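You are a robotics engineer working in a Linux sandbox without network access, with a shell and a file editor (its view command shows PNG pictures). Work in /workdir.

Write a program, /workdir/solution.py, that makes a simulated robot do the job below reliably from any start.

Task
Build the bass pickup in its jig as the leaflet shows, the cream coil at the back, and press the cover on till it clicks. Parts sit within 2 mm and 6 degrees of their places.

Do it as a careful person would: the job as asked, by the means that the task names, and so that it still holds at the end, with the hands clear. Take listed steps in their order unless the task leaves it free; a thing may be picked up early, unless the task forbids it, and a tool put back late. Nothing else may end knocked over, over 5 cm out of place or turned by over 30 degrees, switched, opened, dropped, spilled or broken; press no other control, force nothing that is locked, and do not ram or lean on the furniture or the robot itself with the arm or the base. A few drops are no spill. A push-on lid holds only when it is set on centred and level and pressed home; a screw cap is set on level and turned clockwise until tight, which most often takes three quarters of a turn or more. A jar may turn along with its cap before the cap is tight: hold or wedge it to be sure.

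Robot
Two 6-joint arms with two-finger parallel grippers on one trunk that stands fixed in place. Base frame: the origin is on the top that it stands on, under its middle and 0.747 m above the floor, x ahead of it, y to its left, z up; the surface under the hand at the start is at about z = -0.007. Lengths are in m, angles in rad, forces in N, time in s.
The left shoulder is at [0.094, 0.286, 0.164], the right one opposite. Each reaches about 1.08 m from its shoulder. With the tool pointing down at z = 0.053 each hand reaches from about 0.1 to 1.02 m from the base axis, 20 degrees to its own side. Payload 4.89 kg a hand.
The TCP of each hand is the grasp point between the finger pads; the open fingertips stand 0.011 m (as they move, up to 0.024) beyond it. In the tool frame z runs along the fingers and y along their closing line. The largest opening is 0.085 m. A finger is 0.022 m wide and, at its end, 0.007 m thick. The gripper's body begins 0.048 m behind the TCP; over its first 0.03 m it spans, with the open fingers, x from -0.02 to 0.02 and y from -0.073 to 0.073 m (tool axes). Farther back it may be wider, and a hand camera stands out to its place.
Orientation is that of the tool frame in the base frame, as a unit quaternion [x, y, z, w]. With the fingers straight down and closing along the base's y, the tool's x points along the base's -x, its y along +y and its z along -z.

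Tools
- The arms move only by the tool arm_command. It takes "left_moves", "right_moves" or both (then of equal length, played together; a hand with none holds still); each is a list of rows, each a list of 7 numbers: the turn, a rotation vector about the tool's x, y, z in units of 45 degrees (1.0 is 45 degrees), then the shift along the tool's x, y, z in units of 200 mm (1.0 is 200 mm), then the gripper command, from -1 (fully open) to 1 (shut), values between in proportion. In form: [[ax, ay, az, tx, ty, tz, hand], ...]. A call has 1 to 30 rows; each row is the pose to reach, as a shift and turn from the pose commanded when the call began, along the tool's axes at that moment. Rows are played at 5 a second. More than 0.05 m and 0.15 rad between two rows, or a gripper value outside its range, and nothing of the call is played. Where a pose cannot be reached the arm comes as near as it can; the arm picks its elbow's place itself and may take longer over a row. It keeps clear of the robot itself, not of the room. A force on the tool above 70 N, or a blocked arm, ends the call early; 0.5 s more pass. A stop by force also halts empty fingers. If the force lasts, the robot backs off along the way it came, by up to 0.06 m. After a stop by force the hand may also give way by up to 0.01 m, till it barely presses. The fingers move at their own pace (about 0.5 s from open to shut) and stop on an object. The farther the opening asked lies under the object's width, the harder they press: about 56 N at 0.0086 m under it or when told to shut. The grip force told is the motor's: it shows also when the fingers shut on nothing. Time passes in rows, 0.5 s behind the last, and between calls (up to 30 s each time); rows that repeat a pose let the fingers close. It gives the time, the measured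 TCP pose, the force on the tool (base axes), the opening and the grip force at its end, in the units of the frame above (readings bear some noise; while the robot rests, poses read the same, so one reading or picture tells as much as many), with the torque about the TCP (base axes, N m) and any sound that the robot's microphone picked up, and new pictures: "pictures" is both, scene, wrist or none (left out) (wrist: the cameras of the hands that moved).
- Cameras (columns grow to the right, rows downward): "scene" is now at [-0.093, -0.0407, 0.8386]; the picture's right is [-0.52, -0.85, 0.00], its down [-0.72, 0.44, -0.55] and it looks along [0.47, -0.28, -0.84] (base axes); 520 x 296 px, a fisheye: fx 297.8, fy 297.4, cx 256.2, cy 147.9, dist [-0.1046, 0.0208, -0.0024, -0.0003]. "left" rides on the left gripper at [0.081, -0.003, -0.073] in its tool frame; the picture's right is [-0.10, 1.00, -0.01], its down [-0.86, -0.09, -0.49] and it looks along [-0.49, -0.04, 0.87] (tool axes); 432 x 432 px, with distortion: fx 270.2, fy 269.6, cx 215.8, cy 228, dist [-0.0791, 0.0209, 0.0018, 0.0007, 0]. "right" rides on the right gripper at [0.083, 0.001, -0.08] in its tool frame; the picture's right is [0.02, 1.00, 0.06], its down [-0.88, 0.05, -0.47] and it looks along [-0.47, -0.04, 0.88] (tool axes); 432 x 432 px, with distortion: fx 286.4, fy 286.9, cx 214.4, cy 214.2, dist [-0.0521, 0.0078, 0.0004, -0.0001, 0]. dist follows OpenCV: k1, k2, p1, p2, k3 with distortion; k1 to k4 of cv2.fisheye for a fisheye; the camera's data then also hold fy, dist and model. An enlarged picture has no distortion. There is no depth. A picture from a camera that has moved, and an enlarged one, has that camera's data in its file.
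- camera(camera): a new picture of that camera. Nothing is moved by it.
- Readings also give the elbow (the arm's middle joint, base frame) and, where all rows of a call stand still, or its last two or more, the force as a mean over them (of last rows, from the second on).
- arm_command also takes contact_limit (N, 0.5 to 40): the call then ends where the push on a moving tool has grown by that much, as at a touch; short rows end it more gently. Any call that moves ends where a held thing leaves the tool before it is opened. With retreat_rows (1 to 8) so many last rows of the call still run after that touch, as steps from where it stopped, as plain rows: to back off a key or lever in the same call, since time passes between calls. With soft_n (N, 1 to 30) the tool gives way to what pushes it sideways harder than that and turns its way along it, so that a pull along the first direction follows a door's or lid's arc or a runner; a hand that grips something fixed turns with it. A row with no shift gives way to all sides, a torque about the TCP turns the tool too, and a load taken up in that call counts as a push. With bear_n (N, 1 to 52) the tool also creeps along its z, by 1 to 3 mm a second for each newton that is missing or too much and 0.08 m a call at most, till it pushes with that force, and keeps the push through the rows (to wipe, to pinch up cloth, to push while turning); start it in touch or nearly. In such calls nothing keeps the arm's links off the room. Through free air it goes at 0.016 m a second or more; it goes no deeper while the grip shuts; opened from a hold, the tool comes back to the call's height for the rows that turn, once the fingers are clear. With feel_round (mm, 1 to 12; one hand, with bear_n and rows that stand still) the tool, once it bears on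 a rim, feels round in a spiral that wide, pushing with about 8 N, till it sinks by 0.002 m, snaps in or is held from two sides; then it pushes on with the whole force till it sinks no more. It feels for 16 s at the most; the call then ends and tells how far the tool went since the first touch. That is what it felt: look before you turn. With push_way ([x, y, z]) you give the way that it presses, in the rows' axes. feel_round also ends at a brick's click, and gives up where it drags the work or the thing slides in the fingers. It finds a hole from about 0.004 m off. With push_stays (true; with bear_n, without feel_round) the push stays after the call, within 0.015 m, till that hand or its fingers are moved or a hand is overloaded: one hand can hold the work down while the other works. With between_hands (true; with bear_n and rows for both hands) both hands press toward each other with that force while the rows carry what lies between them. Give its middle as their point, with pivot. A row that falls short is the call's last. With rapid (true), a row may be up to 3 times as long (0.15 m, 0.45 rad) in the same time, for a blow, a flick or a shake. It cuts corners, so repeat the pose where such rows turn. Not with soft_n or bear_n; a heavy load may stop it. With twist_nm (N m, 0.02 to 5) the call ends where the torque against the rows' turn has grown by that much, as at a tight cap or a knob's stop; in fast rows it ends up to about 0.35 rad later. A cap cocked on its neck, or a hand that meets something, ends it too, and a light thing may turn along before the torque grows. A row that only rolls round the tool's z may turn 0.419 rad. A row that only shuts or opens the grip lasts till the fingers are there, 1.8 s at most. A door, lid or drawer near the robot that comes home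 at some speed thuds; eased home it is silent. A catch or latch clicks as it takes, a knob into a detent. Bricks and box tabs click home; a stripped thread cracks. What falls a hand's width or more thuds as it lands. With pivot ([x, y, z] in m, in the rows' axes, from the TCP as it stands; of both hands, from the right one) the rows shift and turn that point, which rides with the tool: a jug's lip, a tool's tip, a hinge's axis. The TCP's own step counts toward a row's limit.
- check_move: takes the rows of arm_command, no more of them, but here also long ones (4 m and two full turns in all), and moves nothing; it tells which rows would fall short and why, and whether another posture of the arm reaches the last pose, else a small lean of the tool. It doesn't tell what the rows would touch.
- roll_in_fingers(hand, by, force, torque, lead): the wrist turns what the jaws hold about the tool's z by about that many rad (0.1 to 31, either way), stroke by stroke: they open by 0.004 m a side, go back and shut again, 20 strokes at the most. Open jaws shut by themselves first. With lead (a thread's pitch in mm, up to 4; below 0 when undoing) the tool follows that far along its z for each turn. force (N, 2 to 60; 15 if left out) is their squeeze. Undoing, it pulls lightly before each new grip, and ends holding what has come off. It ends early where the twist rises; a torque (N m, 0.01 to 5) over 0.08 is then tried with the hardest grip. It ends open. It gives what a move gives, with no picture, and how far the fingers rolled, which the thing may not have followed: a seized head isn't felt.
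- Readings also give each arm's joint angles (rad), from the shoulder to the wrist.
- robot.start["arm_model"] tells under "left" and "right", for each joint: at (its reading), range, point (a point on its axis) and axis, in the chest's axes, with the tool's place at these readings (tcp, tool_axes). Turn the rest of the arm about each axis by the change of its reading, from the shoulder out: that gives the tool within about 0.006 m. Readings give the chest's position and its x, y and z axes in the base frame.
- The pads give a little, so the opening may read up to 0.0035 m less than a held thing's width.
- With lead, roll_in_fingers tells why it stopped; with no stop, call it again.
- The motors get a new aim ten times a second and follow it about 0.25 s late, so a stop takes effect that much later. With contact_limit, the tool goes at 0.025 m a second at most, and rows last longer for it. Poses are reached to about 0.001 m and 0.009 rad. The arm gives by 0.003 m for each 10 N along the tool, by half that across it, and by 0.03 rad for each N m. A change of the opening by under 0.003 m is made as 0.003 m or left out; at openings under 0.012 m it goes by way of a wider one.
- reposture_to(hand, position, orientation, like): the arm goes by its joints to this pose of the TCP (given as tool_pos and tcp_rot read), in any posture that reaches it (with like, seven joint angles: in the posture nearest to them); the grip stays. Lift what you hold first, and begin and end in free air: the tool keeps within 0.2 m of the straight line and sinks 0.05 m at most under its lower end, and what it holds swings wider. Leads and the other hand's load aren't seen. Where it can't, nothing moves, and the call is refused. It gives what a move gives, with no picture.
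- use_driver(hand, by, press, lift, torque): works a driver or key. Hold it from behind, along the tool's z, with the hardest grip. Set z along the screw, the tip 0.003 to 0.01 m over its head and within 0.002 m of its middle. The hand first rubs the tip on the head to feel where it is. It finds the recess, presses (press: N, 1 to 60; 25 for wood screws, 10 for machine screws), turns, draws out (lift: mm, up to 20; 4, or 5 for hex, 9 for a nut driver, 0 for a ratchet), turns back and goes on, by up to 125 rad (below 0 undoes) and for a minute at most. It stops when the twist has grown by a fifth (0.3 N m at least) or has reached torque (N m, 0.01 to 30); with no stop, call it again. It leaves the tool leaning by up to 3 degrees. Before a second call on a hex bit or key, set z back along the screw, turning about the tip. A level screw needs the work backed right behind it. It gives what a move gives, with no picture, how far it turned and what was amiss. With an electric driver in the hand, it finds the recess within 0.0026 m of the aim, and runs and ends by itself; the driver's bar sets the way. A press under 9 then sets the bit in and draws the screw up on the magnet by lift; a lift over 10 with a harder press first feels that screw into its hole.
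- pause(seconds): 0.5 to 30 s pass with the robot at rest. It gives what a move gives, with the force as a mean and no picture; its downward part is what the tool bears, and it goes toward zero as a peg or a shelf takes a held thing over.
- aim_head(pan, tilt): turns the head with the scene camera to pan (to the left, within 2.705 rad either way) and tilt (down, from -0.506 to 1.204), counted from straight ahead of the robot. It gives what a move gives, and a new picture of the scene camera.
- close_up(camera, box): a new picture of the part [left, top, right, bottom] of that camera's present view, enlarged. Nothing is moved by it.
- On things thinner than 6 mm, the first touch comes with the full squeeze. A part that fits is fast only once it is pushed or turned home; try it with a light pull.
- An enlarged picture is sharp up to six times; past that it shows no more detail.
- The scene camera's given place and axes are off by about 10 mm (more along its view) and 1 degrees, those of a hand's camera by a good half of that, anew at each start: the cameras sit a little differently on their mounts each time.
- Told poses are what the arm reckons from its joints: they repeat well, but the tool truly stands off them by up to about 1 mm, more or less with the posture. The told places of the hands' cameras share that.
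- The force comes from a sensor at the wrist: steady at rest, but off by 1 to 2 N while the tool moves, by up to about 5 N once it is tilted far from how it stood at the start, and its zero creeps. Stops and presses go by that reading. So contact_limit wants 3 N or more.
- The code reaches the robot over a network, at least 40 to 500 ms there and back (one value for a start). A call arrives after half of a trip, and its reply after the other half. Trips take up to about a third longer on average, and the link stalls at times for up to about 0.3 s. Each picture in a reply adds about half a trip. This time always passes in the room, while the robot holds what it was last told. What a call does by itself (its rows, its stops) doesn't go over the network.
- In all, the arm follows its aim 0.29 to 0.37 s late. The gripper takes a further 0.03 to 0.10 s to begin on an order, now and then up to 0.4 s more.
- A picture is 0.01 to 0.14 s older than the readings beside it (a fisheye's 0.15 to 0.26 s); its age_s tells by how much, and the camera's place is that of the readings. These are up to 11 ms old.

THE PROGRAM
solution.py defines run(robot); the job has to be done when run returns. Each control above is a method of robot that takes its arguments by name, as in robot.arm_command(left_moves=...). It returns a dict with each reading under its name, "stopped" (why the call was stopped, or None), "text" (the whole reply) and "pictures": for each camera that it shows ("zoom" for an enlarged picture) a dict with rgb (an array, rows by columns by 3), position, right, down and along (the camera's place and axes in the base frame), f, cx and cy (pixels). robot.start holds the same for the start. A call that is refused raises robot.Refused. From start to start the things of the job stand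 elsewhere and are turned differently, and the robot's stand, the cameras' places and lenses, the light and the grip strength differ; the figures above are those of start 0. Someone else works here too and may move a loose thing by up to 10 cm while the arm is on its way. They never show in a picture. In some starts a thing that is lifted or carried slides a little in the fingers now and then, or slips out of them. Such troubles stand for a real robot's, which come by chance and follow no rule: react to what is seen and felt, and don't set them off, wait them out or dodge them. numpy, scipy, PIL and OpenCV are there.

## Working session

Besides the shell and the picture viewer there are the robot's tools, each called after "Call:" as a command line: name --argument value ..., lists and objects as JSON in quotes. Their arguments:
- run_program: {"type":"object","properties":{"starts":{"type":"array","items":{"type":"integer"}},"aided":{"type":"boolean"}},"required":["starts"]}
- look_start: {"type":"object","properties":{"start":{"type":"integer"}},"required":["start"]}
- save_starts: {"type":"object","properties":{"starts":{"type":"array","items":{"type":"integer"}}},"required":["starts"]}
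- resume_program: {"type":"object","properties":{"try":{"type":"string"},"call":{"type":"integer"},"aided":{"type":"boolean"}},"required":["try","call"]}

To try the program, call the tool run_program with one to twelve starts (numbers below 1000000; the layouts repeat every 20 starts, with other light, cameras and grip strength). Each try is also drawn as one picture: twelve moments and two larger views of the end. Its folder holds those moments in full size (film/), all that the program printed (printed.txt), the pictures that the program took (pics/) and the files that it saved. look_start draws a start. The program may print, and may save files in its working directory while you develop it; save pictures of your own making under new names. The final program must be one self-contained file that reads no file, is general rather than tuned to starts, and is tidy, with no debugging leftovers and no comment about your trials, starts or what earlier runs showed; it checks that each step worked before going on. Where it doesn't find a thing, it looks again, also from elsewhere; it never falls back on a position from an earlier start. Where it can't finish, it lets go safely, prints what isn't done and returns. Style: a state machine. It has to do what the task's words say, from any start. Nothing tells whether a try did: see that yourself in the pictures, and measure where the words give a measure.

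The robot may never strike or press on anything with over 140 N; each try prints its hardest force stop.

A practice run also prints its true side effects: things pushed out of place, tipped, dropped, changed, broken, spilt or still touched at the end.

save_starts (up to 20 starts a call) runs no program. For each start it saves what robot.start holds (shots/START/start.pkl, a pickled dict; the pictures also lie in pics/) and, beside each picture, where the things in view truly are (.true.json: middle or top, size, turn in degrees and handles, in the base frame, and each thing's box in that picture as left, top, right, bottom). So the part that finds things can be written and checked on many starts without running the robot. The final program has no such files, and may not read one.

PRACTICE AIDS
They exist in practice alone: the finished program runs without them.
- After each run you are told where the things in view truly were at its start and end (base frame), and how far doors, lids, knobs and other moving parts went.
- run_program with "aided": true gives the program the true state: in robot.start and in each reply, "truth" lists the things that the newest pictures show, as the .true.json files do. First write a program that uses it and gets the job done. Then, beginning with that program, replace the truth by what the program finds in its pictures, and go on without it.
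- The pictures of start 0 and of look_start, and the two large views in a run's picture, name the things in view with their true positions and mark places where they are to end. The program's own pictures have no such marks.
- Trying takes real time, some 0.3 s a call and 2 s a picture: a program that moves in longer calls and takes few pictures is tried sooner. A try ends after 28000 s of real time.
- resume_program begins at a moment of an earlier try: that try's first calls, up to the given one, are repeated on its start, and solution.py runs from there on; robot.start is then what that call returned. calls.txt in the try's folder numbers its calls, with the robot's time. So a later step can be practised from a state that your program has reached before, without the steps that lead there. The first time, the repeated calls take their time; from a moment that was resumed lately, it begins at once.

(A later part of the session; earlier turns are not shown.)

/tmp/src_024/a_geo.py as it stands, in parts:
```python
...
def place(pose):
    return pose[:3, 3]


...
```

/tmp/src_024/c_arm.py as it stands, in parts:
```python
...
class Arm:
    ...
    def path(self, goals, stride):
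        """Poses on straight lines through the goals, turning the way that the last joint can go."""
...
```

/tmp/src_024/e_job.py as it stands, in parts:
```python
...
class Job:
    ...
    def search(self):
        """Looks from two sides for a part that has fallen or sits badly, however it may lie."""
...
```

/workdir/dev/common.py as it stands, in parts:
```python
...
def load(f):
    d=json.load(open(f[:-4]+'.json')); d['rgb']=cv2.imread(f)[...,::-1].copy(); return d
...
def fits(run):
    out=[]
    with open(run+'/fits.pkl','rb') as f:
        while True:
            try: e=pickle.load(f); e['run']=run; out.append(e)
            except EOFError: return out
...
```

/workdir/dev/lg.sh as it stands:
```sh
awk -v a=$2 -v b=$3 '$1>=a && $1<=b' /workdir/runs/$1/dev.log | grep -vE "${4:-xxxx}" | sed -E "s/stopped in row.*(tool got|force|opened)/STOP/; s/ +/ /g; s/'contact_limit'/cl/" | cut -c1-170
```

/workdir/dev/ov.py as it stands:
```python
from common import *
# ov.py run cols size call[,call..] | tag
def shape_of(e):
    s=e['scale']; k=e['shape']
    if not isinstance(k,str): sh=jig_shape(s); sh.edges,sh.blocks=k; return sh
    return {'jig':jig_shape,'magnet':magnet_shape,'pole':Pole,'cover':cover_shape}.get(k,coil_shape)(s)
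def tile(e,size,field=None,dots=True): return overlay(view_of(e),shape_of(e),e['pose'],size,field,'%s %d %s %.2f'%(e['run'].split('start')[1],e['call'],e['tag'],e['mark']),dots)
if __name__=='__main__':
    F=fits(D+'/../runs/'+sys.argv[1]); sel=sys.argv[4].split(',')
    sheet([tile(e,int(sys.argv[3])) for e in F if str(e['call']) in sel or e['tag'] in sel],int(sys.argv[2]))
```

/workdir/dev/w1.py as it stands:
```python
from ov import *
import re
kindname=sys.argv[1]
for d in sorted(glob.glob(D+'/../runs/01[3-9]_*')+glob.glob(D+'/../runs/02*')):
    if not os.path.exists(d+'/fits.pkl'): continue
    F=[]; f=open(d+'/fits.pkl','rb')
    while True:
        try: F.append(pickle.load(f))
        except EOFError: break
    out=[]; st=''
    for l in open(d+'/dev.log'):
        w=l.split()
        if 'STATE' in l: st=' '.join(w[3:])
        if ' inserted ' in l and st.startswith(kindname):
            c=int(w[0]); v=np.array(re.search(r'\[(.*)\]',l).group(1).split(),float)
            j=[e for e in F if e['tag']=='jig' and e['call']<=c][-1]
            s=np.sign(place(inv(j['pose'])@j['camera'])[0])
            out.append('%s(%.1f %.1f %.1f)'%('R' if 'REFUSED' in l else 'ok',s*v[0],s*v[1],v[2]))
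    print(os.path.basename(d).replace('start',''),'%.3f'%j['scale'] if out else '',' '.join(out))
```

```bash
cd /workdir/dev && head -c 1500 x3.py; echo ------; head -c 1500 x4.py; echo ------; head -c 1200 x1.py; grep -l "feel_round" *.py ../runs/*/solution.py | head; python w1.py magnet | cut -c1-230 | tail -70
```

```text
class Drop(Job):
    n=0
    def carry(self):
        arm,b,t=self.arm,self.bench,self.target; self.n+=1
        p=at_height(t.pose,b.board_top); way=place(b.pose)-place(p); way[2]=0; way*=(25 if self.n<10 else norm(way)-12*(self.n-10))/norm(way)
        if t.kind.name=='cover': way*=0
        g=shift(*way)@arm.aim
        if self.n>=10: arm.move(g)
        if t.kind.is_pole and self.n not in (4,5,11): g=g@shift(z=30)@turn(y=.35)@shift(z=-30); arm.move(g)
        arm.width=85; arm.move(g,stride=8); p=shift(*way)@p
        t.mark=0; t.pose=shift(*way)@t.pose; b.loose.append(t)
        for yaw,dx,h in ((0,0,60),(0,-45,115),(1.2,0,80),(-1.0,-30,190)):
            s=shift(*place(p))@turn(z=heading(arm.aim if yaw==0 else g)+yaw)@DOWN@shift(dx,0,-h)
            if arm.may_reach(s) and b.clearance(arm,s,85)>5 and arm.can_reach(s):
                arm.move(s); keep('multi',arm.look(place(p),t.kind.field+(50 if h<150 else 140),b.screens),t.kind.name,b.scale,p,0)
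        arm.rise_to(150)
        b.steps.remove(self.step); self.visits.clear()
        if b.steps: return self.choose
        self.use(None)
        for v in self.head_views(): v.call=self.robot.calls; keep('head',v,'jig',b.scale,b.pose,0)
def run(robot):
    Drop(Counting(robot)).run()
------

class Clumsy(Job):
    rng=None; drops=Counter()
    def carry(self):
        arm,b,t=self.arm,self.bench,self.target
        if self.rng is None: self.rng=np.random.default_rng(int(abs(arm.correction[0,3])*1000))
        self.drops[self.step]+=1
        if self.drops[self.step]>(1 if t.kind.is_pole else 2):
            return Job.carry(self)
        x,y=self.rng.uniform(-1,1,2)*((50,32) if t.kind.is_pole else (40,28))
        g=self.facing(b.jig@shift(x,y,self.step.seat[2,3]+t.kind.entry+14)@turn(z=self.rng.normal()*.25),inv(self.hold))
        arm.move(at_height(g,max(g[2,3],arm.pose[2,3])),stride=25)
        if self.holding():
            arm.width=self.width+12; arm.move(shift(*self.rng.normal(size=2)*8)@arm.aim,stride=3)
        note('  INJECTED',x,y)
        return self.dropped
def run(robot):
    Clumsy(Counting(robot)).run()
------

def run(robot):
    import pickle
    job=Job(robot); job.arms[1].park(); arm=job.arms[0]
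    arm.swing(280,0)
    goal=shift(280,0,150)@turn(z=PI/2)@DOWN
    arm.move(goal); L=[]
    def step(d,n=1,**kw):
        r=robot.arm_command(right_moves=[[0,0,0,*(np.array(d)/200*(k+1)/n).tolist(),-1] for k in range(n)],**kw); arm.read(r)
        L.append((d,arm.pose,r['right_joint angles']))
    for k in range(5): step([0,0,0])
    for d in ([.1,0,0],[-.1,0,0],[0,.1,0],[0,-.1,0],[0,0,.2],[0,0,-.2]):
        for k in range(25): step(d)
    for k in range(6):
        step([0,0,8],4); step([0,0,-8],4)
    for k in range(3):
        step([0,0,8],4,contact_limit=8); step([0,0,-8],4)
    pickle.dump(L,open('ramp.pkl','wb'))
013_1 1.012 R(-0.2 -0.1 7.6) R(0.0 0.8 7.3) R(0.5 -0.2 7.1) R(-1.1 -0.5 7.2) R(0.4 0.7 7.4) ok(-0.3 -0.3 -0.1)
013_4 1.012 R(-0.6 0.0 7.0) R(-0.4 -0.2 7.1) R(0.7 0.6 7.4) R(-0.8 -0.3 7.2) R(0.4 0.6 7.3) R(-0.1 -0.3 7.1) R(1.4 -0.4 7.4) R(-1.9 0.0 7.2) R(0.8 0.8 7.6) ok(-0.4 0.1 -0.0)
013_5 1.002 ok(0.2 -0.3 -0.4)
013_6 1.038 R(-1.1 0.6 11.6) R(0.5 0.2 6.7) ok(0.5 0.3 1.6)
013_7 0.994 ok(0.2 0.1 -0.1)
013_8 1.045 R(-0.7 0.1 3.0) ok(-0.0 0.0 0.4)
013_9 1.019 R(-1.0 0.4 7.5) R(-0.0 -0.5 7.5) ok(0.8 0.0 -0.1)
014_22  
014_26  
014_28  
014_4  
016_1 1.013 ok(-0.0 -0.0 -0.4) ok(0.1 0.3 0.4) R(-0.1 0.8 6.3) R(0.1 -0.1 5.9) R(1.4 -0.1 5.4) ok(-0.9 0.1 -0.2) R(-0.7 -0.4 7.9) R(-0.0 -0.4 8.1) R(0.6 -0.0 6.7) R(-0.7 0.2 7.3) R(-0.4 1.0 7.1) R(0.8 -0.4 6.8) R(1.2 -0.5 6.8) R(-
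016_5 1.000 ok(-0.0 -0.3 -0.2)
017_1 1.012 ok(-0.1 -0.6 -0.3)
017_43 0.997 ok(-0.3 0.4 -0.1)
017_46 1.041 ok(0.1 -0.2 -0.1)
018_22 1.026 ok(0.1 -0.0 -0.1)
018_23 0.992 R(0.5 0.1 6.9) R(0.5 0.3 6.7) R(1.0 -0.0 7.3) R(-0.6 -0.2 6.7) R(0.4 -0.0 6.4) R(-0.1 -0.3 6.8) R(0.9 0.0 7.3) R(-1.6 -0.1 7.9) R(0.9 0.7 7.2) R(-1.1 -0.5 8.2) R(0.8 -0.9 6.3) R(-0.2 0.5 4.7) R(-0.4 0.9 7.1) R(-0.5 0.
019_24 1.006 ok(0.0 0.1 -0.3)
019_25 0.997 ok(-0.4 -0.2 -0.1)
019_27 0.995 ok(-0.2 -0.5 0.1)
020_24 1.006 R(-0.1 0.4 7.4) ok(-0.0 -0.1 0.1)
020_26 1.042 R(-0.8 0.2 8.4) ok(0.4 0.3 0.4)
020_28 1.039 ok(0.4 -0.4 0.6)
020_29 1.015 R(-0.3 0.3 7.6) R(-0.2 0.6 7.8) R(0.3 0.6 7.6) R(-1.0 -0.1 7.6) R(-0.3 1.0 7.4) R(-0.3 -0.2 6.9) R(1.3 -0.1 7.5) R(-1.4 0.8 7.7) R(0.8 1.1 7.4) ok(-0.1 -0.2 -0.0)
021_26 1.043 ok(-0.2 0.1 -0.1)
021_29 1.016 R(-0.7 0.5 7.6) R(0.3 0.6 7.5) ok(0.6 -0.6 -0.0)
022_1 1.013 ok(0.0 0.2 -0.2)
022_40 0.977 R(-0.7 0.0 7.6) ok(-0.5 0.2 0.1)
022_41 1.012 ok(0.3 0.1 -0.1)
022_42 1.033 R(0.4 -0.3 6.9) ok(0.4 0.5 -0.2)
022_44 1.009 ok(0.4 -0.1 -0.3)
022_45 0.998 ok(0.3 -0.0 -0.1)
022_47 0.994 R(-0.3 0.5 7.1) R(-0.8 -0.2 7.4) R(0.4 0.7 7.1) ok(-0.8 0.2 -0.1)
022_48 1.040 ok(-0.4 0.5 -0.5)
022_63 0.995 ok(-0.3 0.0 0.5)
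022_66 1.043 R(0.4 0.6 7.9) R(-0.7 -0.5 7.9) R(0.5 -0.3 7.3) R(-1.2 -0.1 7.8) R(0.2 1.3 8.0) R(0.1 -0.2 7.8) R(0.7 -0.4 7.7) R(-1.7 -0.2 8.0) R(0.7 0.7 8.1) R(-0.8 0.0 8.1) R(0.4 -0.6 8.1) R(-0.6 0.5 8.1) ok(0.0 -0.4 -0.1)
023_49 1.015 ok(-0.4 -0.0 0.1)
023_60 0.975 ok(0.2 0.3 0.1)
023_61 1.010 R(-0.4 0.5 7.1) R(0.4 0.1 7.0) R(0.1 0.1 7.1) R(-0.4 0.3 7.2) R(-0.2 0.2 7.2) R(-0.4 0.4 7.0) R(-0.2 -0.8 7.4) R(-0.4 0.3 7.1) R(1.0 -0.1 7.5) R(-0.8 0.1 7.4) R(0.2 1.0 7.4) R(-0.1 -0.9 7.3) R(1.3 0.0 7.1) R(-2.1 0.3 
023_62 1.029 ok(0.4 -0.2 -0.3)
023_64 1.008 ok(-0.3 0.3 -0.0)
023_65 0.999 ok(-0.2 0.0 -0.1)
023_67 0.993 ok(-0.3 0.2 0.1)
023_68 1.039 ok(0.1 0.0 -0.4)
023_83 0.994 ok(-0.5 0.3 -0.2)
023_86 1.041 ok(0.0 0.2 -0.5)
024_103 0.996 ok(-0.0 0.1 0.0)
024_106 1.039 R(-0.1 0.4 7.8) R(-0.8 -0.1 7.7) ok(0.6 -0.4 0.0)
024_69 1.016 R(0.0 -0.3 7.2) ok(-0.0 -0.0 -0.1)
024_80 0.978 ok(0.3 0.4 -0.3)
024_81 1.012 ok(0.0 -0.1 -0.4)
024_82 1.027 ok(-0.3 -0.1 0.0)
024_84 1.007 R(-0.6 0.5 7.4) R(0.3 0.5 7.1) ok(0.2 -0.3 -0.0)
024_85 0.996 ok(0.0 -0.0 1.0)
024_87 0.994 R(-0.5 0.2 7.2) R(-0.4 0.3 7.1) R(0.1 0.7 7.3) R(-0.3 0.8 7.2) ok(-0.2 0.3 -0.3)
024_88 1.039 R(0.1 0.4 7.7) R(-0.2 0.6 7.5) R(-0.2 0.4 7.8) R(-1.3 0.2 7.5) R(-0.5 0.1 7.5) R(-0.4 0.1 7.5) R(-0.7 -0.1 7.7) R(1.0 -0.9 7.5) R(-0.1 0.1 7.8) R(0.7 -0.2 7.5) R(-0.6 -0.0 7.7) R(-1.1 0.0 7.5) R(-0.1 0.8 7.6) R(0.2 -1
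```

```bash
cd /workdir && cat > solution.py <<'EOF'
import numpy as np
def run(robot):
    G=1.0
    def show(tag,r):
        print(tag, np.round(np.array(r['right_tool_pos'])*1000,1), r['right_tcp_rot'], 'F',r['right_force'],'M',r['right_moment'], r['time_s'], (r['stopped'] or '')[:40], r.get('heard') or '')
    def go(tag,pts,**kw):
        r=robot.arm_command(right_moves=[[0,0,p[3]/(np.pi/4) if len(p)>3 else 0,p[0]/200,p[1]/200,p[2]/200,G] for p in pts],**kw); show(tag,r); return r
    show('start',robot.start)
    go('still',[(0,0,0)]*4)
    go('bear2',[(0,0,0)]*8,bear_n=2)
    go('bear3',[(0,0,0)]*8,bear_n=3)
    r=go('feel',[(0,0,0)]*3,bear_n=5,feel_round=2)
    print(r['text'])
EOF
```

```text
(no output)
```

Call:
resume_program --try "024_start88" --call 61

```text
start 88: the program ran to its end; ended at 116 s after 4 calls; force stops 0; side effects: pickup magnet is still touched; picture: runs/025_start88/film.png
truly, at the start (base frame, m): bar magnet middle [0.277, 0.232, 0.022], turned 81.0 degrees; cream coil middle [0.296, 0.16, 0.018], turned -120.0 degrees; black coil middle [0.392, 0.219, 0.018], turned -97.0 degrees; pole piece middle [0.379, -0.023, 0.023], turned -103.0 degrees; pickup cover middle [0.427, 0.084, 0.023], turned 66.0 degrees; pickup leaflet middle [0.633, 0.016, 0.132], turned -96.0 degrees; pickup base plate middle [0.311, 0.041, 0.031], turned -97.0 degrees; pickup kit board middle [0.355, 0.035, 0.013], turned -97.0 degrees; blue band t-shirt middle [0.789, 0.376, 0.041], its own corners (two of the hem, then the upper outer ends) [[0.793, 0.488, 0.001], [0.809, 0.356, 0.0], [0.678, 0.483, 0.0], [0.86, 0.44, 0.0]], the middle of its top edge [0.743, 0.255, 0.002], 13% lying open
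truly, at the end (base frame, m): bar magnet middle [0.311, 0.04, 0.029], turned 83.0 degrees; cream coil middle [0.296, 0.16, 0.018], turned -120.0 degrees; black coil middle [0.392, 0.219, 0.018], turned -97.0 degrees; pole piece middle [0.379, -0.023, 0.023], turned -103.0 degrees; pickup cover middle [0.427, 0.084, 0.023], turned 66.0 degrees; pickup base plate middle [0.311, 0.04, 0.031], turned -97.0 degrees; pickup kit board middle [0.355, 0.035, 0.013], turned -97.0 degrees; pickup leaflet middle [0.633, 0.016, 0.132], turned -96.0 degrees
start [312.2  40.6  60.8] [-0.659, 0.752, 0.002, 0.003] F [-0.1, -0.1, -0.5] M [0.01, -0.04, 0.02] 104.3  
still [312.2  40.5  60.8] [-0.659, 0.752, 0.002, 0.003] F [-0.1, 0.0, -0.4] M [-0.02, -0.03, 0.01] 105.8  
bear2 [312.4  40.5  59.4] [-0.659, 0.752, 0.002, 0.002] F [-0.2, 0.2, 0.9] M [-0.07, -0.03, 0.01] 108.1  
bear3 [312.4  40.6  59.3] [-0.659, 0.752, 0.002, 0.002] F [-0.4, 0.1, 2.9] M [-0.1, -0.04, -0.01] 110.4  
feel [310.5  40.5  51.6] [-0.663, 0.749, 0.003, 0.003] F [-0.2, 0.2, 0.4] M [0.0, -0.02, 0.01] 115.7 stopped in row 3 (right hand): it sank a 
time_s: 115.7
left_tool_pos: [-0.1192, 0.8109, 0.3602]
left_tcp_rot: [0.915, -0.403, 0.0, 0.0]
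left_force: [0.3, 0.2, -0.2]
left_mean force: [0.18, 0.16, 0.0]
left_moment: [-0.01, 0.05, -0.01]
left_opening: 0.085
left_gripper_force: 0.1
left_joint angles: [-2.318, -0.195, 0.0, 1.712, 1.515, 1.571, -0.005]
left_elbow: [0.1211, 0.3641, 0.5812]
right_tool_pos: [0.3105, 0.0405, 0.0516]
right_tcp_rot: [-0.663, 0.749, 0.003, 0.003]
right_force: [-0.2, 0.2, 0.4]
right_mean force: [-0.59, 0.68, 3.58]
right_moment: [0.0, -0.02, 0.01]
right_opening: 0.0117
right_gripper_force: 79.6
right_joint angles: [0.812, 0.304, 0.0, 2.051, 2.36, 1.564, -0.639]
right_elbow: [0.1431, -0.3231, 0.57]
right joints allow a turn about the tool's z of: [3.665, -2.269]
the right tool went since the first touch: [-0.0016, -0.0002, -0.0079]
chest position: [0.0, -0.0001, 0.164]
chest axes: [[1.0, 0.0, 0.0], [0.0, 1.0, 0.0], [0.0, 0.0, 1.0]]
head pan, tilt: [-0.002, 1.1]
stopped in row 3 (right hand): it sank and bears again, or is held from two sides; the commanded pose is now the measured one
```

```bash
cd /workdir/dev && cat > w6.py <<'EOF'
import glob,re,os,sys,numpy as np
np.set_printoptions(precision=2,suppress=True,linewidth=200)
rows={}
for d in sorted(glob.glob('../runs/019_*')+glob.glob('../runs/02[0234]_*')):
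    if not os.path.exists(d+'/dev.log'): continue
    first=False; cur=None
    for l in open(d+'/dev.log'):
        w=l.split()
        if 'STATE' in l:
            st=w[2]; kind=w[3] if len(w)>3 else ''
            if st=='grasp': first=True; cur=None
        elif 'hold still' in l and st=='carry' and first:
            m=re.search(r'\[(.*?)\] (\S+) free \[(.*?)\] (\S+)',l)
            cur=dict(run=os.path.basename(d),call=w[0],s=np.array(m.group(1).split(),float),sm=float(m.group(2)),f=np.array(m.group(3).split(),float),fm=float(m.group(4)),n=0)
            rows.setdefault(kind,[]).append(cur); first=False
        elif 'REFUSED' in l and cur: cur['n']+=1
for k,R in rows.items():
    S=np.array([r['s'] for r in R]); F=np.array([r['f'] for r in R])
    print(k,len(R),'still med',np.median(S,0),'mad',1.48*np.median(abs(S-np.median(S,0)),0),'\n   free',np.median(F,0),1.48*np.median(abs(F-np.median(F,0)),0),'refusals',np.bincount([r['n'] for r in R]))
    if k!='pole':
      for r in R:
        if r['n']>=3 or abs(r['s'][1])>.35 or abs(r['s'][5])>6: print('   ',r['run'],r['call'],r['s'],r['sm'],r['f'],r['fm'],r['n'])
EOF
python w6.py; sed -n 1,260p src/b_vision.py | grep -n "def refine" -A62
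```

```text
magnet 41 still med [ 0.    0.09  0.   -0.02 -0.53 -0.1 ] mad [0.25 0.25 0.01 0.06 1.02 2.97] 
   free [-0.15  0.06  0.21 -0.09  1.27 -0.14] [0.43 0.24 0.53 0.27 7.86 2.29] refusals [26  6  2  1  1  0  0  0  0  1  0  0  1  0  0  0  3]
    020_start29 169 [ 0.34  0.17 -0.   -0.12  1.69  2.21] 0.77 [ 0.6   0.17 -0.4  -0.59 -0.59  2.87] 0.81 9
    022_start47 57 [-0.2   0.18  0.    0.02 -1.49 -2.26] 0.77 [-0.47  0.2   0.43  0.04  0.82 -2.56] 0.79 3
    022_start48 56 [ 0.07  0.    0.01  0.03 -0.84 -6.87] 0.77 [-0.35  0.03  0.9   0.09  4.01 -7.16] 0.85 0
    022_start66 56 [-0.04  0.3  -0.01 -0.04  1.43 -4.13] 0.73 [-0.09  0.38  0.07  0.17  6.91 -3.3 ] 0.76 12
    023_start61 150 [ 0.16  0.01  0.01 -0.12 -0.2   2.11] 0.65 [ -0.14  -0.05   1.4   -0.32 -21.79   1.14] 0.71 16
    023_start67 56 [-0.19  0.45 -0.01 -0.05  1.04 -2.37] 0.79 [-0.02  0.42 -0.36 -0.21  1.43 -2.41] 0.8 0
    024_start87 56 [ 0.24 -0.19  0.01 -0.01 -0.76 -2.39] 0.86 [ 0.38 -0.2  -0.17  0.1  -5.16 -2.1 ] 0.86 4
    024_start88 57 [ 0.03  0.6   0.01 -0.01 -1.84 11.86] 0.71 [-0.47  0.05  0.88 -0.4   2.08  0.19] 0.84 16
    024_start88 166 [ 0.16  0.08  0.01 -0.08 -1.55 -0.18] 0.79 [-0.31  0.01  0.81 -0.31  5.3  -0.32] 0.85 16
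cream 36 still med [-0.01  0.04  0.02 -0.02 -1.8  -1.26] mad [0.36 0.17 0.01 0.13 1.89 2.35] 
   free [-0.34  0.04  0.61 -0.25  4.05 -1.19] [0.34 0.16 0.26 0.52 1.44 2.45] refusals [33  0  0  0  2  1]
    019_start25 142 [-0.32  0.15 -0.   -0.2  -0.   -3.03] 0.58 [  0.78   0.31  -1.21  -0.59 -12.42  -6.27] 0.59 5
    020_start28 126 [-0.08  0.07  0.01  0.14  0.46  3.35] 0.54 [-0.79 -0.    0.94  0.53 13.05  3.02] 0.58 4
    023_start61 289 [-0.26 -0.38  0.01  0.13 -0.43  0.88] 0.82 [-0.57 -0.41  0.38  0.44  3.82  1.03] 0.83 0
    023_start64 262 [ 0.18 -0.42  0.04  0.35 -5.86 -4.74] 0.74 [-0.51 -0.33  0.91 -0.13  0.53 -3.99] 0.81 0
    024_start85 122 [-0.27 -0.12 -0.01 -0.24  1.95 -1.09] 0.81 [-0.37 -0.13  0.11 -0.83  4.9  -1.06] 0.82 4
black 36 still med [ 0.03 -0.04  0.   -0.04 -0.72  0.2 ] mad [0.37 0.25 0.01 0.1  1.61 1.75] 
   free [ 0.01 -0.03 -0.01 -0.18 -2.34  0.18] [0.3  0.24 0.5  0.36 4.25 2.06] refusals [35  1]
    022_start66 238 [-0.39  0.41 -0.02 -0.16  0.69  0.7 ] 0.65 [ 0.04  0.39 -0.75 -0.47 -8.7   0.49] 0.69 0
    023_start61 313 [-0.06 -0.81  0.01  0.12 -1.19  1.66] 0.75 [-0.35 -0.83  0.43  0.52  3.3   1.81] 0.78 0
    024_start103 115 [-0.12 -0.38 -0.01  0.05  0.27 -0.65] 0.68 [ 0.2  -0.37 -0.46  0.22 -5.43 -1.06] 0.68 0
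    024_start69 117 [-0.58  0.46 -0.01 -0.18 -0.45 -2.78] 0.74 [-0.8   0.41  0.27 -0.89  3.13 -1.52] 0.72 0
    024_start85 166 [-0.31 -0.38  0.01  0.02 -1.72  1.7 ] 0.73 [-0.57 -0.41  0.41  0.22  2.65  1.33] 0.74 0
pole 283 still med [ 0.03  0.02  0.   -0.14  0.4   0.  ] mad [0.3  0.34 0.01 0.87 1.38 0.  ] 
   free [-0.03  0.    0.16 -0.34  2.65  0.  ] [0.36 0.21 0.41 3.14 9.9  0.  ] refusals [260   7   2   4   2   0   0   0   0   0   1   0   7]
cover 34 still med [-0.11 -0.04  0.02  0.06 -0.82  0.19] mad [0.28 0.21 0.04 0.2  1.49 2.17] 
   free [-0.05 -0.03  0.17  0.14 -0.45  0.26] [0.4  0.17 0.36 0.94 2.52 2.21] refusals [29  4  0  1]
    022_start41 373 [-0.25  0.39  0.03  0.05 -0.76 -0.92] 0.77 [-0.38  0.4   0.21  0.62  0.33 -1.02] 0.79 3
    023_start61 561 [-0.4  -0.46  0.03  0.06 -0.88  3.09] 0.76 [-0.63 -0.46  0.39 -0.41  0.95  3.34] 0.8 0
    023_start83 446 [-0.16 -0.1  -0.02  0.45 -2.6  -8.59] 0.7 [-0.05 -0.11 -0.41  0.97 -3.73 -9.34] 0.74 1
    024_start87 465 [-0.26  0.38  0.05 -0.07 -1.97  0.49] 0.61 [-0.66  0.38  0.74  0.22  1.43  1.66] 0.74 0
    024_start88 563 [ 0.15 -0.36  0.06  0.62 -0.78  2.1 ] 0.71 [-0.05 -0.39  0.47 -0.82  0.62  0.72] 0.78 0
149:def refine(views, shape, pose, spread, reaches=(1.5, 1.0, 0.6, 0.4), prior=None):
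150-    """Draws a pose onto the pictures' edges. The spread tells how far it may be from the prior, in its own axes."""
151-    prior, stiffness = pose if prior is None else prior, np.diag(1 / np.square(spread))
152-    for reach in reaches:
153-        slopes, misses, weights, widths = [], [], [], []
154-        for view, edges in outlines(views, shape, pose):
155-            pixels, normals = view.trace(edges, pose)
156-            span = max(2.0, reach * view.pixels_per_mm(pose))
157-            offsets, clearness = view.nearest_edges(pixels, normals, span)
158-            nudged = np.array([view.project(apply(pose, edges[:, :3] + 0.01 * axis)) for axis in np.eye(3)])
159-            gains = ((nudged - pixels) * normals).sum(axis=2).T / 0.01
160-            slopes.extend(np.hstack([gains, np.cross(edges[:, :3], gains)]))
161-            misses.extend(offsets)
162-            weights.extend(clearness)
163-            widths.extend([span / 4] * len(edges))
164-        if not slopes:
165-            break
166-        slopes, step, drift = np.array(slopes), np.zeros(6), pose_step(inv(prior) @ pose)
167-        for _ in range(6):
168-            weighted = slopes.T * (weights / (1 + ((misses - slopes @ step) / widths) ** 2))
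169-            step = np.linalg.solve(weighted @ slopes + stiffness, weighted @ misses - stiffness @ drift)
170-        pose = pose @ step_pose(step)
171-    return pose
172-
173-
174-def best_fit(views, shape, guesses, spread, tries=6, prior=None):
175-    """Refines the likeliest of many guessed poses; gives the best pose and its agreement."""
176-    guesses = np.array(guesses)
177-    marks = np.zeros(len(guesses))
178-    for view, edges in outlines(views, shape, guesses[0]):
179-        pixels, normals = view.trace(edges, guesses)
180-        field = cv2.GaussianBlur(view.field, (0, 0), max(0.7, 0.5 * view.pixels_per_mm(guesses[0])))
181-        marks += ((sample(field, pixels) * doubled(normals)).sum(axis=2) * view.frames(pixels)).mean(axis=1)
182-        if is_lying_pole(shape, guesses[0]):
183-            marks += 2 * streak(view, guesses)
184-    starts = distinct(shape, guesses[np.r_[0, np.argsort(-marks)]], 1.5, 1 + tries)
185-    poses = [refine(views, shape, start, spread, prior=prior) for start in starts]
186-    return max(((pose, agreement(views, shape, pose)) for pose in poses), key=lambda fit: fit[1])
187-
188-
189-def field_spectrum(field):
190-    return fft.fft2(cv2.GaussianBlur(field, (0, 0), 0.7).view(np.complex64)[..., 0])
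191-
192-
193-def correlate(spectrum, points, tangents, yaw):
194-    """How well edges, given along rows and columns and turned by the yaw, match a field at each of its cells."""
195-    cells = np.round(apply(turn(z=yaw), points)[:, :2]).astype(int) % spectrum.shape
196-    pattern = np.zeros(spectrum.shape, np.complex64)
197-    np.add.at(pattern, tuple(cells.T), np.exp(-2j * (np.arctan2(tangents[:, 1], tangents[:, 0]) + yaw)))
198-    return fft.ifft2(spectrum * fft.fft2(pattern).conj()).real / len(points)
199-
200-
201-def scan(views, shape, rest, middle, reach, cell, yaws, count):
202-    """Slides a resting shape's plan over a level area; gives the poses where it matches best."""
203-    points, tangents, lift = shape.plan(rest)
204-    margin = norm(points[:, :2], axis=1).max() + 2
205-    size = [fft.next_fast_len(int(2 * (half + margin) / cell)) for half in np.broadcast_to(reach, 2)]
206-    offsets = (np.moveaxis(np.indices(size), 0, -1) - np.array(size) / 2) * cell
207-    plane = np.dstack([offsets, np.full(size, lift)]) + middle
208-    field = np.zeros((*size, 2), np.float32)
209-    for view in views:
210-        pixels = view.project(plane)
211-        valid = view.frames(pixels)
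```

```bash
cd /workdir/dev && sed -i "s/    if k!='pole':/    if True:/; s/if r\['n'\]>=3 or abs(r\['s'\]\[1\])>.35 or abs(r\['s'\]\[5\])>6:/if k=='pole' and r['n']>=2:/" w6.py && python w6.py | grep start; sh lg.sh 023_start61 140 175 "cmd" | head -40
```

```text
    019_start27 1157 [-0.02 -0.34  0.01  1.14  0.35 -0.  ] 0.77 [0.   0.11 0.62 2.15 1.1  0.  ] 0.77 2
    019_start27 1323 [ 0.06  0.06  0.01 -0.89 -2.29  0.  ] 0.69 [ 0.1  -0.21  0.32 -3.46 -8.37  0.  ] 0.66 12
    020_start26 223 [ 0.33  0.52  0.01 -0.79  1.31  0.  ] 0.52 [ 0.34  0.49 -0.17 -3.51 16.37 -0.01] 0.54 12
    020_start26 328 [-0.09  0.57  0.01 -0.67 -1.79 -0.  ] 0.57 [  0.21   0.08   0.6   -1.9  -26.47   0.01] 0.73 12
    020_start26 433 [ 0.22  0.12  0.   -0.29  0.95  0.  ] 0.66 [-0.15 -0.08  0.21 -2.69 31.28 -0.01] 0.77 12
    020_start26 530 [ 0.35  0.04  0.01 -1.88  0.72  0.  ] 0.6 [-0.08 -0.05  0.38 -8.01 12.43  0.13] 0.69 4
    020_start28 614 [ 0.13  0.17  0.   -2.33 -0.12  0.  ] 0.71 [ 0.14  0.13 -0.04 -7.61  1.63  0.02] 0.74 10
    020_start29 378 [ 0.02 -0.05 -0.   -0.08  2.2  -0.  ] 0.66 [-0.1  -0.16 -0.12 -0.95 13.5   0.  ] 0.69 12
    020_start29 500 [-0.52  0.24  0.01  0.07 -2.42  0.  ] 0.55 [ -0.3    0.18   0.14   2.71 -22.64   0.01] 0.64 12
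    020_start29 587 [-0.3   0.07  0.   -0.46  4.16  0.  ] 0.68 [-0.44  0.06  0.03 -0.34 18.87 -0.  ] 0.72 12
    020_start29 703 [-0.65 -0.25 -0.01  1.63  0.26 -0.  ] 0.78 [-0.94 -0.26  0.33  4.03 -0.82 -0.  ] 0.77 4
    022_start40 357 [ 0.22  0.5  -0.02 -0.72  0.65  0.  ] 0.78 [ 0.18 -0.02 -0.63  0.43  3.24  0.  ] 0.79 2
    022_start41 333 [-0.11 -0.25  0.   -0.74 -1.05  0.  ] 0.67 [-0.11 -0.28  0.01 -2.38 -2.79  0.  ] 0.68 3
    022_start45 351 [-0.44 -0.    0.    0.55  3.69  0.  ] 0.47 [-0.52  0.2   0.18  2.42 21.37  0.01] 0.55 3
    022_start45 431 [-0.11 -0.31  0.01  0.18 -1.72  0.  ] 0.42 [  0.25   0.08   0.43   0.44 -33.53   0.  ] 0.56 3
    023_start67 363 [-0.05 -0.81  0.02  0.77  1.72  0.  ] 0.64 [-0.22  0.    1.    0.24  9.95  0.  ] 0.66 3
141 first [-0.1 -0.28 -0.88] True 0.84
141 STATE grasp magnet
142 plan right cost 0.09 gap 5 yaw 92.53 lean -0.0 refused 0
144 tri -0.51 0.81 0.8
144 second [159.45 185.03 16.09] moved [ 0.01 -0.39 0.91] foot 6.66 uv [-173.18 -58.4 ] 0.83
148 STATE carry magnet
150 hold still [ 0.16 0.01 0.01 -0.12 -0.2 2.11] 0.65 free [ -0.14 -0.05 1.4 -0.32 -21.79 1.14] 0.71
151 jig [ 0.09 -0.14 -0. 0.01 -0. 0.02] 0.8
153 STATE insert magnet
155 inserted [-0.4 0.46 7.07] REFUSED
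156 STATE insert magnet
158 inserted [0.43 0.05 6.97] REFUSED
159 STATE insert magnet
161 inserted [0.1 0.11 7.07] REFUSED
162 STATE insert magnet
164 inserted [-0.42 0.29 7.17] REFUSED
165 STATE carry magnet
167 hold still [ 0.01 -0.1 0.01 -0.06 -1.6 1.14] 0.76 free [-0.23 -0.12 0.38 -0.29 -1.67 0.88] 0.78
168 jig [ 0.05 -0.16 0. 0.01 -0.01 0.09] 0.77
170 STATE insert magnet
172 inserted [-0.24 0.23 7.18] REFUSED
173 STATE insert magnet
175 inserted [-0.39 0.42 6.98] REFUSED
```

```bash
cd /workdir/dev && cat > w7.py <<'EOF'
from ov import *
for d in sorted(glob.glob(D+'/../runs/024_*')):
    F=[]; f=open(d+'/fits.pkl','rb')
    while True:
        try: F.append(pickle.load(f))
        except EOFError: break
    out=[]
    for e in F:
        if e['tag']=='hold' and e['shape']=='pole':
            c=place(inv(e['pose'])@e['camera']); out.append('%d:%d'%(e['call'],np.degrees(np.arctan2(c[1],c[0]))))
    print(os.path.basename(d),' '.join(out))
EOF
python w7.py; grep -n "class Pole" -A40 src/a_geo.py
```

```text
024_start103 138:177 162:177 186:-92 210:177 234:-94 258:177 316:90 407:0
024_start106 150:-179 177:-179 201:-89 225:-89 249:-88 273:-178 297:-178 320:-179
024_start69 141:-175 165:-175 189:-85 247:90 271:90 295:90 323:90 351:90
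024_start80 207:91 231:-178 255:91 283:91 311:91 335:91 359:91 387:91
024_start81 153:-88 177:-87 201:-177 225:-88 249:-177 273:-178 297:-178 331:-178 350:-88
024_start82 155:-87 179:-87 203:-177 261:93 289:96 317:93 341:93 369:93
024_start84 139:-87 163:-87 187:-177 211:-87 235:-87 313:96 341:97 365:97
024_start85 190:-174 214:-174 238:-174 262:-174 286:-174 310:-174 370:86 398:86
024_start87 197:-94 221:175 249:-95 276:174 358:86 382:176 406:86 434:86
024_start88 364:-85 388:-175 412:-85 436:-85 460:-175 484:-175 508:-175 532:-85
176:class Pole(Shape):
177-    """A steel rod along its z axis, chamfered at both ends."""
178-
179-    def __init__(self, scale):
180-        rings = [circle(0, end * z, radius, 24) for end in SIGNS for z, radius in ((12, 3.53), (10.9, 4.5))]
181-        spots = list(product((-1.5, 0, 1.5), (-1.5, 0, 1.5), (-12, 12)))
182-        super().__init__(scale, rings, blocks_of((-4.5, 4.5, -4.5, 4.5, -12, 12)), spots)
183-
184-    def outline(self, eye):
185-        radius, end = self.half[0], self.half[2] - 1
186-        points, off_axis = self.edges[:, :3], norm(eye[:2])
187-        near_end = np.sign(points[:, 2]) * (eye[2] - points[:, 2]) > 0
188-        near_side = points[:, :2] @ eye[:2] > radius ** 2
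189-        past_chamfer = (np.abs(points[:, 2]) < end + 0.5) | (off_axis > 1.5 * abs(eye[2]))
190-        edges = [self.edges[near_end | (near_side & past_chamfer)][::1 + (off_axis > abs(eye[2]))]]
191-        if off_axis > 0.15 * abs(eye[2]):
192-            for side in SIGNS:
193-                angle = np.arctan2(eye[1], eye[0]) + side * np.arccos(radius / max(off_axis, radius))
194-                x, y = radius * np.cos(angle), radius * np.sin(angle)
195-                edges.append(segment((x, y, -end), (x, y, end), 5.5 * off_axis / norm(eye)))
196-        return np.vstack(edges)
197-
198-    def plan(self, rest):
199-        """Lying, it shows streaks of light all along."""
200-        if rest[2, 2] > 0.7:
201-            return super().plan(rest)
202-        radius, _, half = self.half
203-        lines = [segment((1 - half, y, 0), (half - 1, y, 0)) for y in np.linspace(-radius, radius, 7)]
204-        lines += [segment((end * half, -radius, 0), (end * half, radius, 0), 5) for end in SIGNS]
205-        return *np.hsplit(np.vstack(lines), 2), 0.0
206-
207-    def attitudes(self):
208-        return [turn(y=pitch) for pitch in np.arange(-1.5, 1.6, 0.2)]
209-
210-
211-def is_lying_pole(shape, pose):
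212-    return isinstance(shape, Pole) and abs(pose[2, 2]) < 0.7
213-
214-
215-def magnet_shape(scale):
216-    x, y, z = 35.67, 5.46, 3.42
```

```bash
cd /workdir/dev && sh lg.sh 024_start69 270 282 | cut -c1-200; sh lg.sh 024_start69 294 305 "STATE"| cut -c1-200; grep " jig " ../runs/024_start69/dev.log | cut -c1-70; grep -n "pinched_axis\|squared_hold" /tmp/src_022/e_job.py | head
```

```text
270 cmd l 7 [290.9 75.3 95.1] err [-0.32 -0.21 0.11 4.3 3.81 0.05] F [-0.6, 0.5, 0.1] open 8.8 64.4 t 358.8
271 hold still [-0.05 -0.66 0.02 1.2 0.21 -0. ] 0.74 free [-0.07 -0.2 0.57 0.39 1.87 0. ] 0.75
272 jig [ 0.1 0.63 -0. -0.03 -0.04 -2.78] 0.58
273 cmd l 1 [289.6 75.6 87.8] err [0.49 0.14 0.39 3.87 3.43 4.03] F [-0.5, 0.8, 0.4] open 8.8 65.3 t 360.1
274 cmd l 2 [290. 75.5 83.9] err [0.08 0.08 0.29 3.87 3.43 4.03] F [0.0, 1.0, 0.7] open 8.8 65.2 {cl: 5} t 361.2
274 STATE insert pole 1 of the black coil
275 cmd l 1 [290.2 75.5 82.9] err [-0.11 0.1 -0.21 3.87 3.43 4.03] F [-0.2, 1.1, 0.7] open 8.8 64.6 {cl: 6} t 362.1
276 cmd l 9 [290.2 75.7 66.1] err [-0.09 0.3 -0.21 3.87 3.43 4.03] F [-0.5, 1.2, 0.5] open 8.8 64.9 {cl: 8} t 364.6
276 inserted [-0.35 0.16 4.91] 
277 cmd l 3 [290.2 75.7 66. ] err [-0.08 0.24 -0.07 3.87 3.43 4.03] F [-0.5, 1.2, 0.7] open 16.4 0.0 t 366.1
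278 cmd l 3 [290.1 75.6 86. ] err [ 0.06 0.12 -0.07 3.87 3.43 4.03] F [-0.5, 1.1, -0.3] open 16.4 0.0 t 367.3
278 STATE verify pole 1 of the black coil
279 cmd l 12 [290.3 75.7 93.8] err [ 0.51 -0.24 -0.52 2.83 -0.15 0.6 ] F [-0.2, 1.0, 0.0] open 16.4 0.1 t 370.4
280 cmd l 3 [290.5 74.7 93.5] err [-0.55 0.1 -0.14 2.69 2.69 0.54] F [-0.2, 1.3, 0.1] open 84.8 0.1 t 372.1
281 jig [-0.37 0.28 -0. -0.06 -0.01 -2.93] 0.56
282 VERIFY pole 1 of the black coil [-0. -0.19 -0.52 1.94 0.2 -0. ] 0.87 True
282 STATE accept pole 1 of the black coil
282 STATE choose pole 2 of the black coil
282 STATE locate pole 2 of the black coil
294 cmd l 7 [288.7 57.3 95.4] err [-0.13 -0.14 -0.49 -5.99 1.62 -2.26] F [-0.7, 0.9, 0.3] open 9.2 64.9 t 385.8
295 hold still [-0.25 -0.39 0.01 0.6 0.37 -0. ] 0.67 free [ 0.39 -0.07 0.41 -0.12 -48.47 0. ] 0.68
296 jig [ 0.36 0.51 -0. -0.01 -0.05 -2.62] 0.55
297 cmd l 1 [288.4 56. 87.5] err [-0.05 -0.62 0.4 -5.39 1.46 -0.04] F [-0.5, 1.0, 0.1] open 9.2 64.8 t 387.1
298 cmd l 2 [288.7 56.3 84.1] err [-0.32 -0.29 -0.2 -5.39 1.46 -0.04] F [-0.2, 1.0, 0.8] open 9.2 64.2 {cl: 5} t 388.2
299 cmd l 1 [288.6 56.1 82. ] err [-0.24 -0.5 0.4 -3.39 1.36 -0.04] F [-0.3, 0.8, 0.3] open 9.2 64.7 {cl: 6} t 389.1
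300 cmd l 9 [288.5 57.1 65.9] err [-0.04 0.41 -0.3 -5.39 1.46 -0.04] F [-0.2, 0.9, 0.2] open 9.2 64.7 {cl: 8} t 391.6
300 inserted [-0.42 0.07 5. ] 
301 cmd l 3 [288.5 57. 66.3] err [-0.05 0.23 -0.64 6.49 -1.16 1.95] F [-0.6, -0.4, 1.7] open 16.0 0.1 t 393.1
302 cmd l 3 [288.3 57.2 85.2] err [ 0.15 0.42 0.46 4.49 -1.06 1.95] F [-0.4, 1.2, -0.4] open 16.0 0.1 t 394.4
303 cmd l 12 [288.1 57. 93. ] err [ 0.23 -0.36 0.28 -1.63 -4.16 3.58] F [-0.5, 1.0, -0.3] open 16.0 0.1 t 397.4
304 cmd l 3 [288.1 57.1 93.3] err [ 0.3 -0.31 -0.07 -1.47 -3.75 3.22] F [-0.5, 1.0, -0.3] open 85.2 0.0 t 399.1
305 jig [-0.27 0.38 -0. -0.04 -0.02 -4.22] 0.54
57   jig [ 0.1  -0.09  0.   -0.   -0.03  0.35] 0.73
70   jig [-0.15  0.04  0.    0.    0.04 -0.09] 0.73
90   jig [ 0.27  0.21  0.    0.   -0.02  0.  ] 0.72
99   jig [ 0.19 -0.04 -0.   -0.01  0.    1.66] 0.64
118   jig [ 0.32 -0.1  -0.   -0.01  0.01  1.41] 0.46
127   jig [ 0.18  0.86 -0.   -0.01  0.04 -4.26] 0.48
142   jig [ 0.22  0.29  0.   -0.05  0.02 -5.1 ] 0.51
151   jig [ 0.11  0.43  0.   -0.04  0.02 -2.15] 0.58
166   jig [-0.25  0.37  0.   -0.05  0.    4.29] 0.55
175   jig [-0.06  0.32  0.   -0.04  0.06 -3.63] 0.51
190   jig [ 0.02  0.43  0.   -0.01  0.02 -5.42] 0.56
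199   jig [-1.1   0.34  0.   -0.05  0.01 -2.11] 0.53
248   jig [-0.37  0.79 -0.   -0.01  0.01 -5.35] 0.57
257   jig [-0.28  0.65 -0.   -0.02 -0.03 -2.63] 0.58
272   jig [ 0.1   0.63 -0.   -0.03 -0.04 -2.78] 0.58
281   jig [-0.37  0.28 -0.   -0.06 -0.01 -2.93] 0.56
296   jig [ 0.36  0.51 -0.   -0.01 -0.05 -2.62] 0.55
305   jig [-0.27  0.38 -0.   -0.04 -0.02 -4.22] 0.54
324   jig [ 0.59  0.44 -0.   -0.01 -0.02 -3.11] 0.55
333   jig [-0.32  0.36 -0.   -0.04 -0.03 -4.77] 0.51
352   jig [-0.25  0.58 -0.   -0.03 -0.   -1.38] 0.52
361   jig [-0.28  0.36 -0.   -0.05 -0.03 -5.09] 0.54
379   jig [ 0.62  0.27 -0.   -0.   -0.01 -0.37] 0.58
389   jig [ 0.55  0.22 -0.    0.    0.   -0.99] 0.72
72:def pinched_axis(hold):
77:def squared_hold(hold):
79:    across = hold[:3, pinched_axis(hold)]
143:        return 2 * self.target.kind.shape.half[pinched_axis(self.hold)]
571:        self.hold, self.offers, arm.clicked = squared_hold(inv(arm.pose) @ thing.pose), 0, False
604:        self.hold = squared_hold(inv(arm.pose) @ stage @ lying)
```

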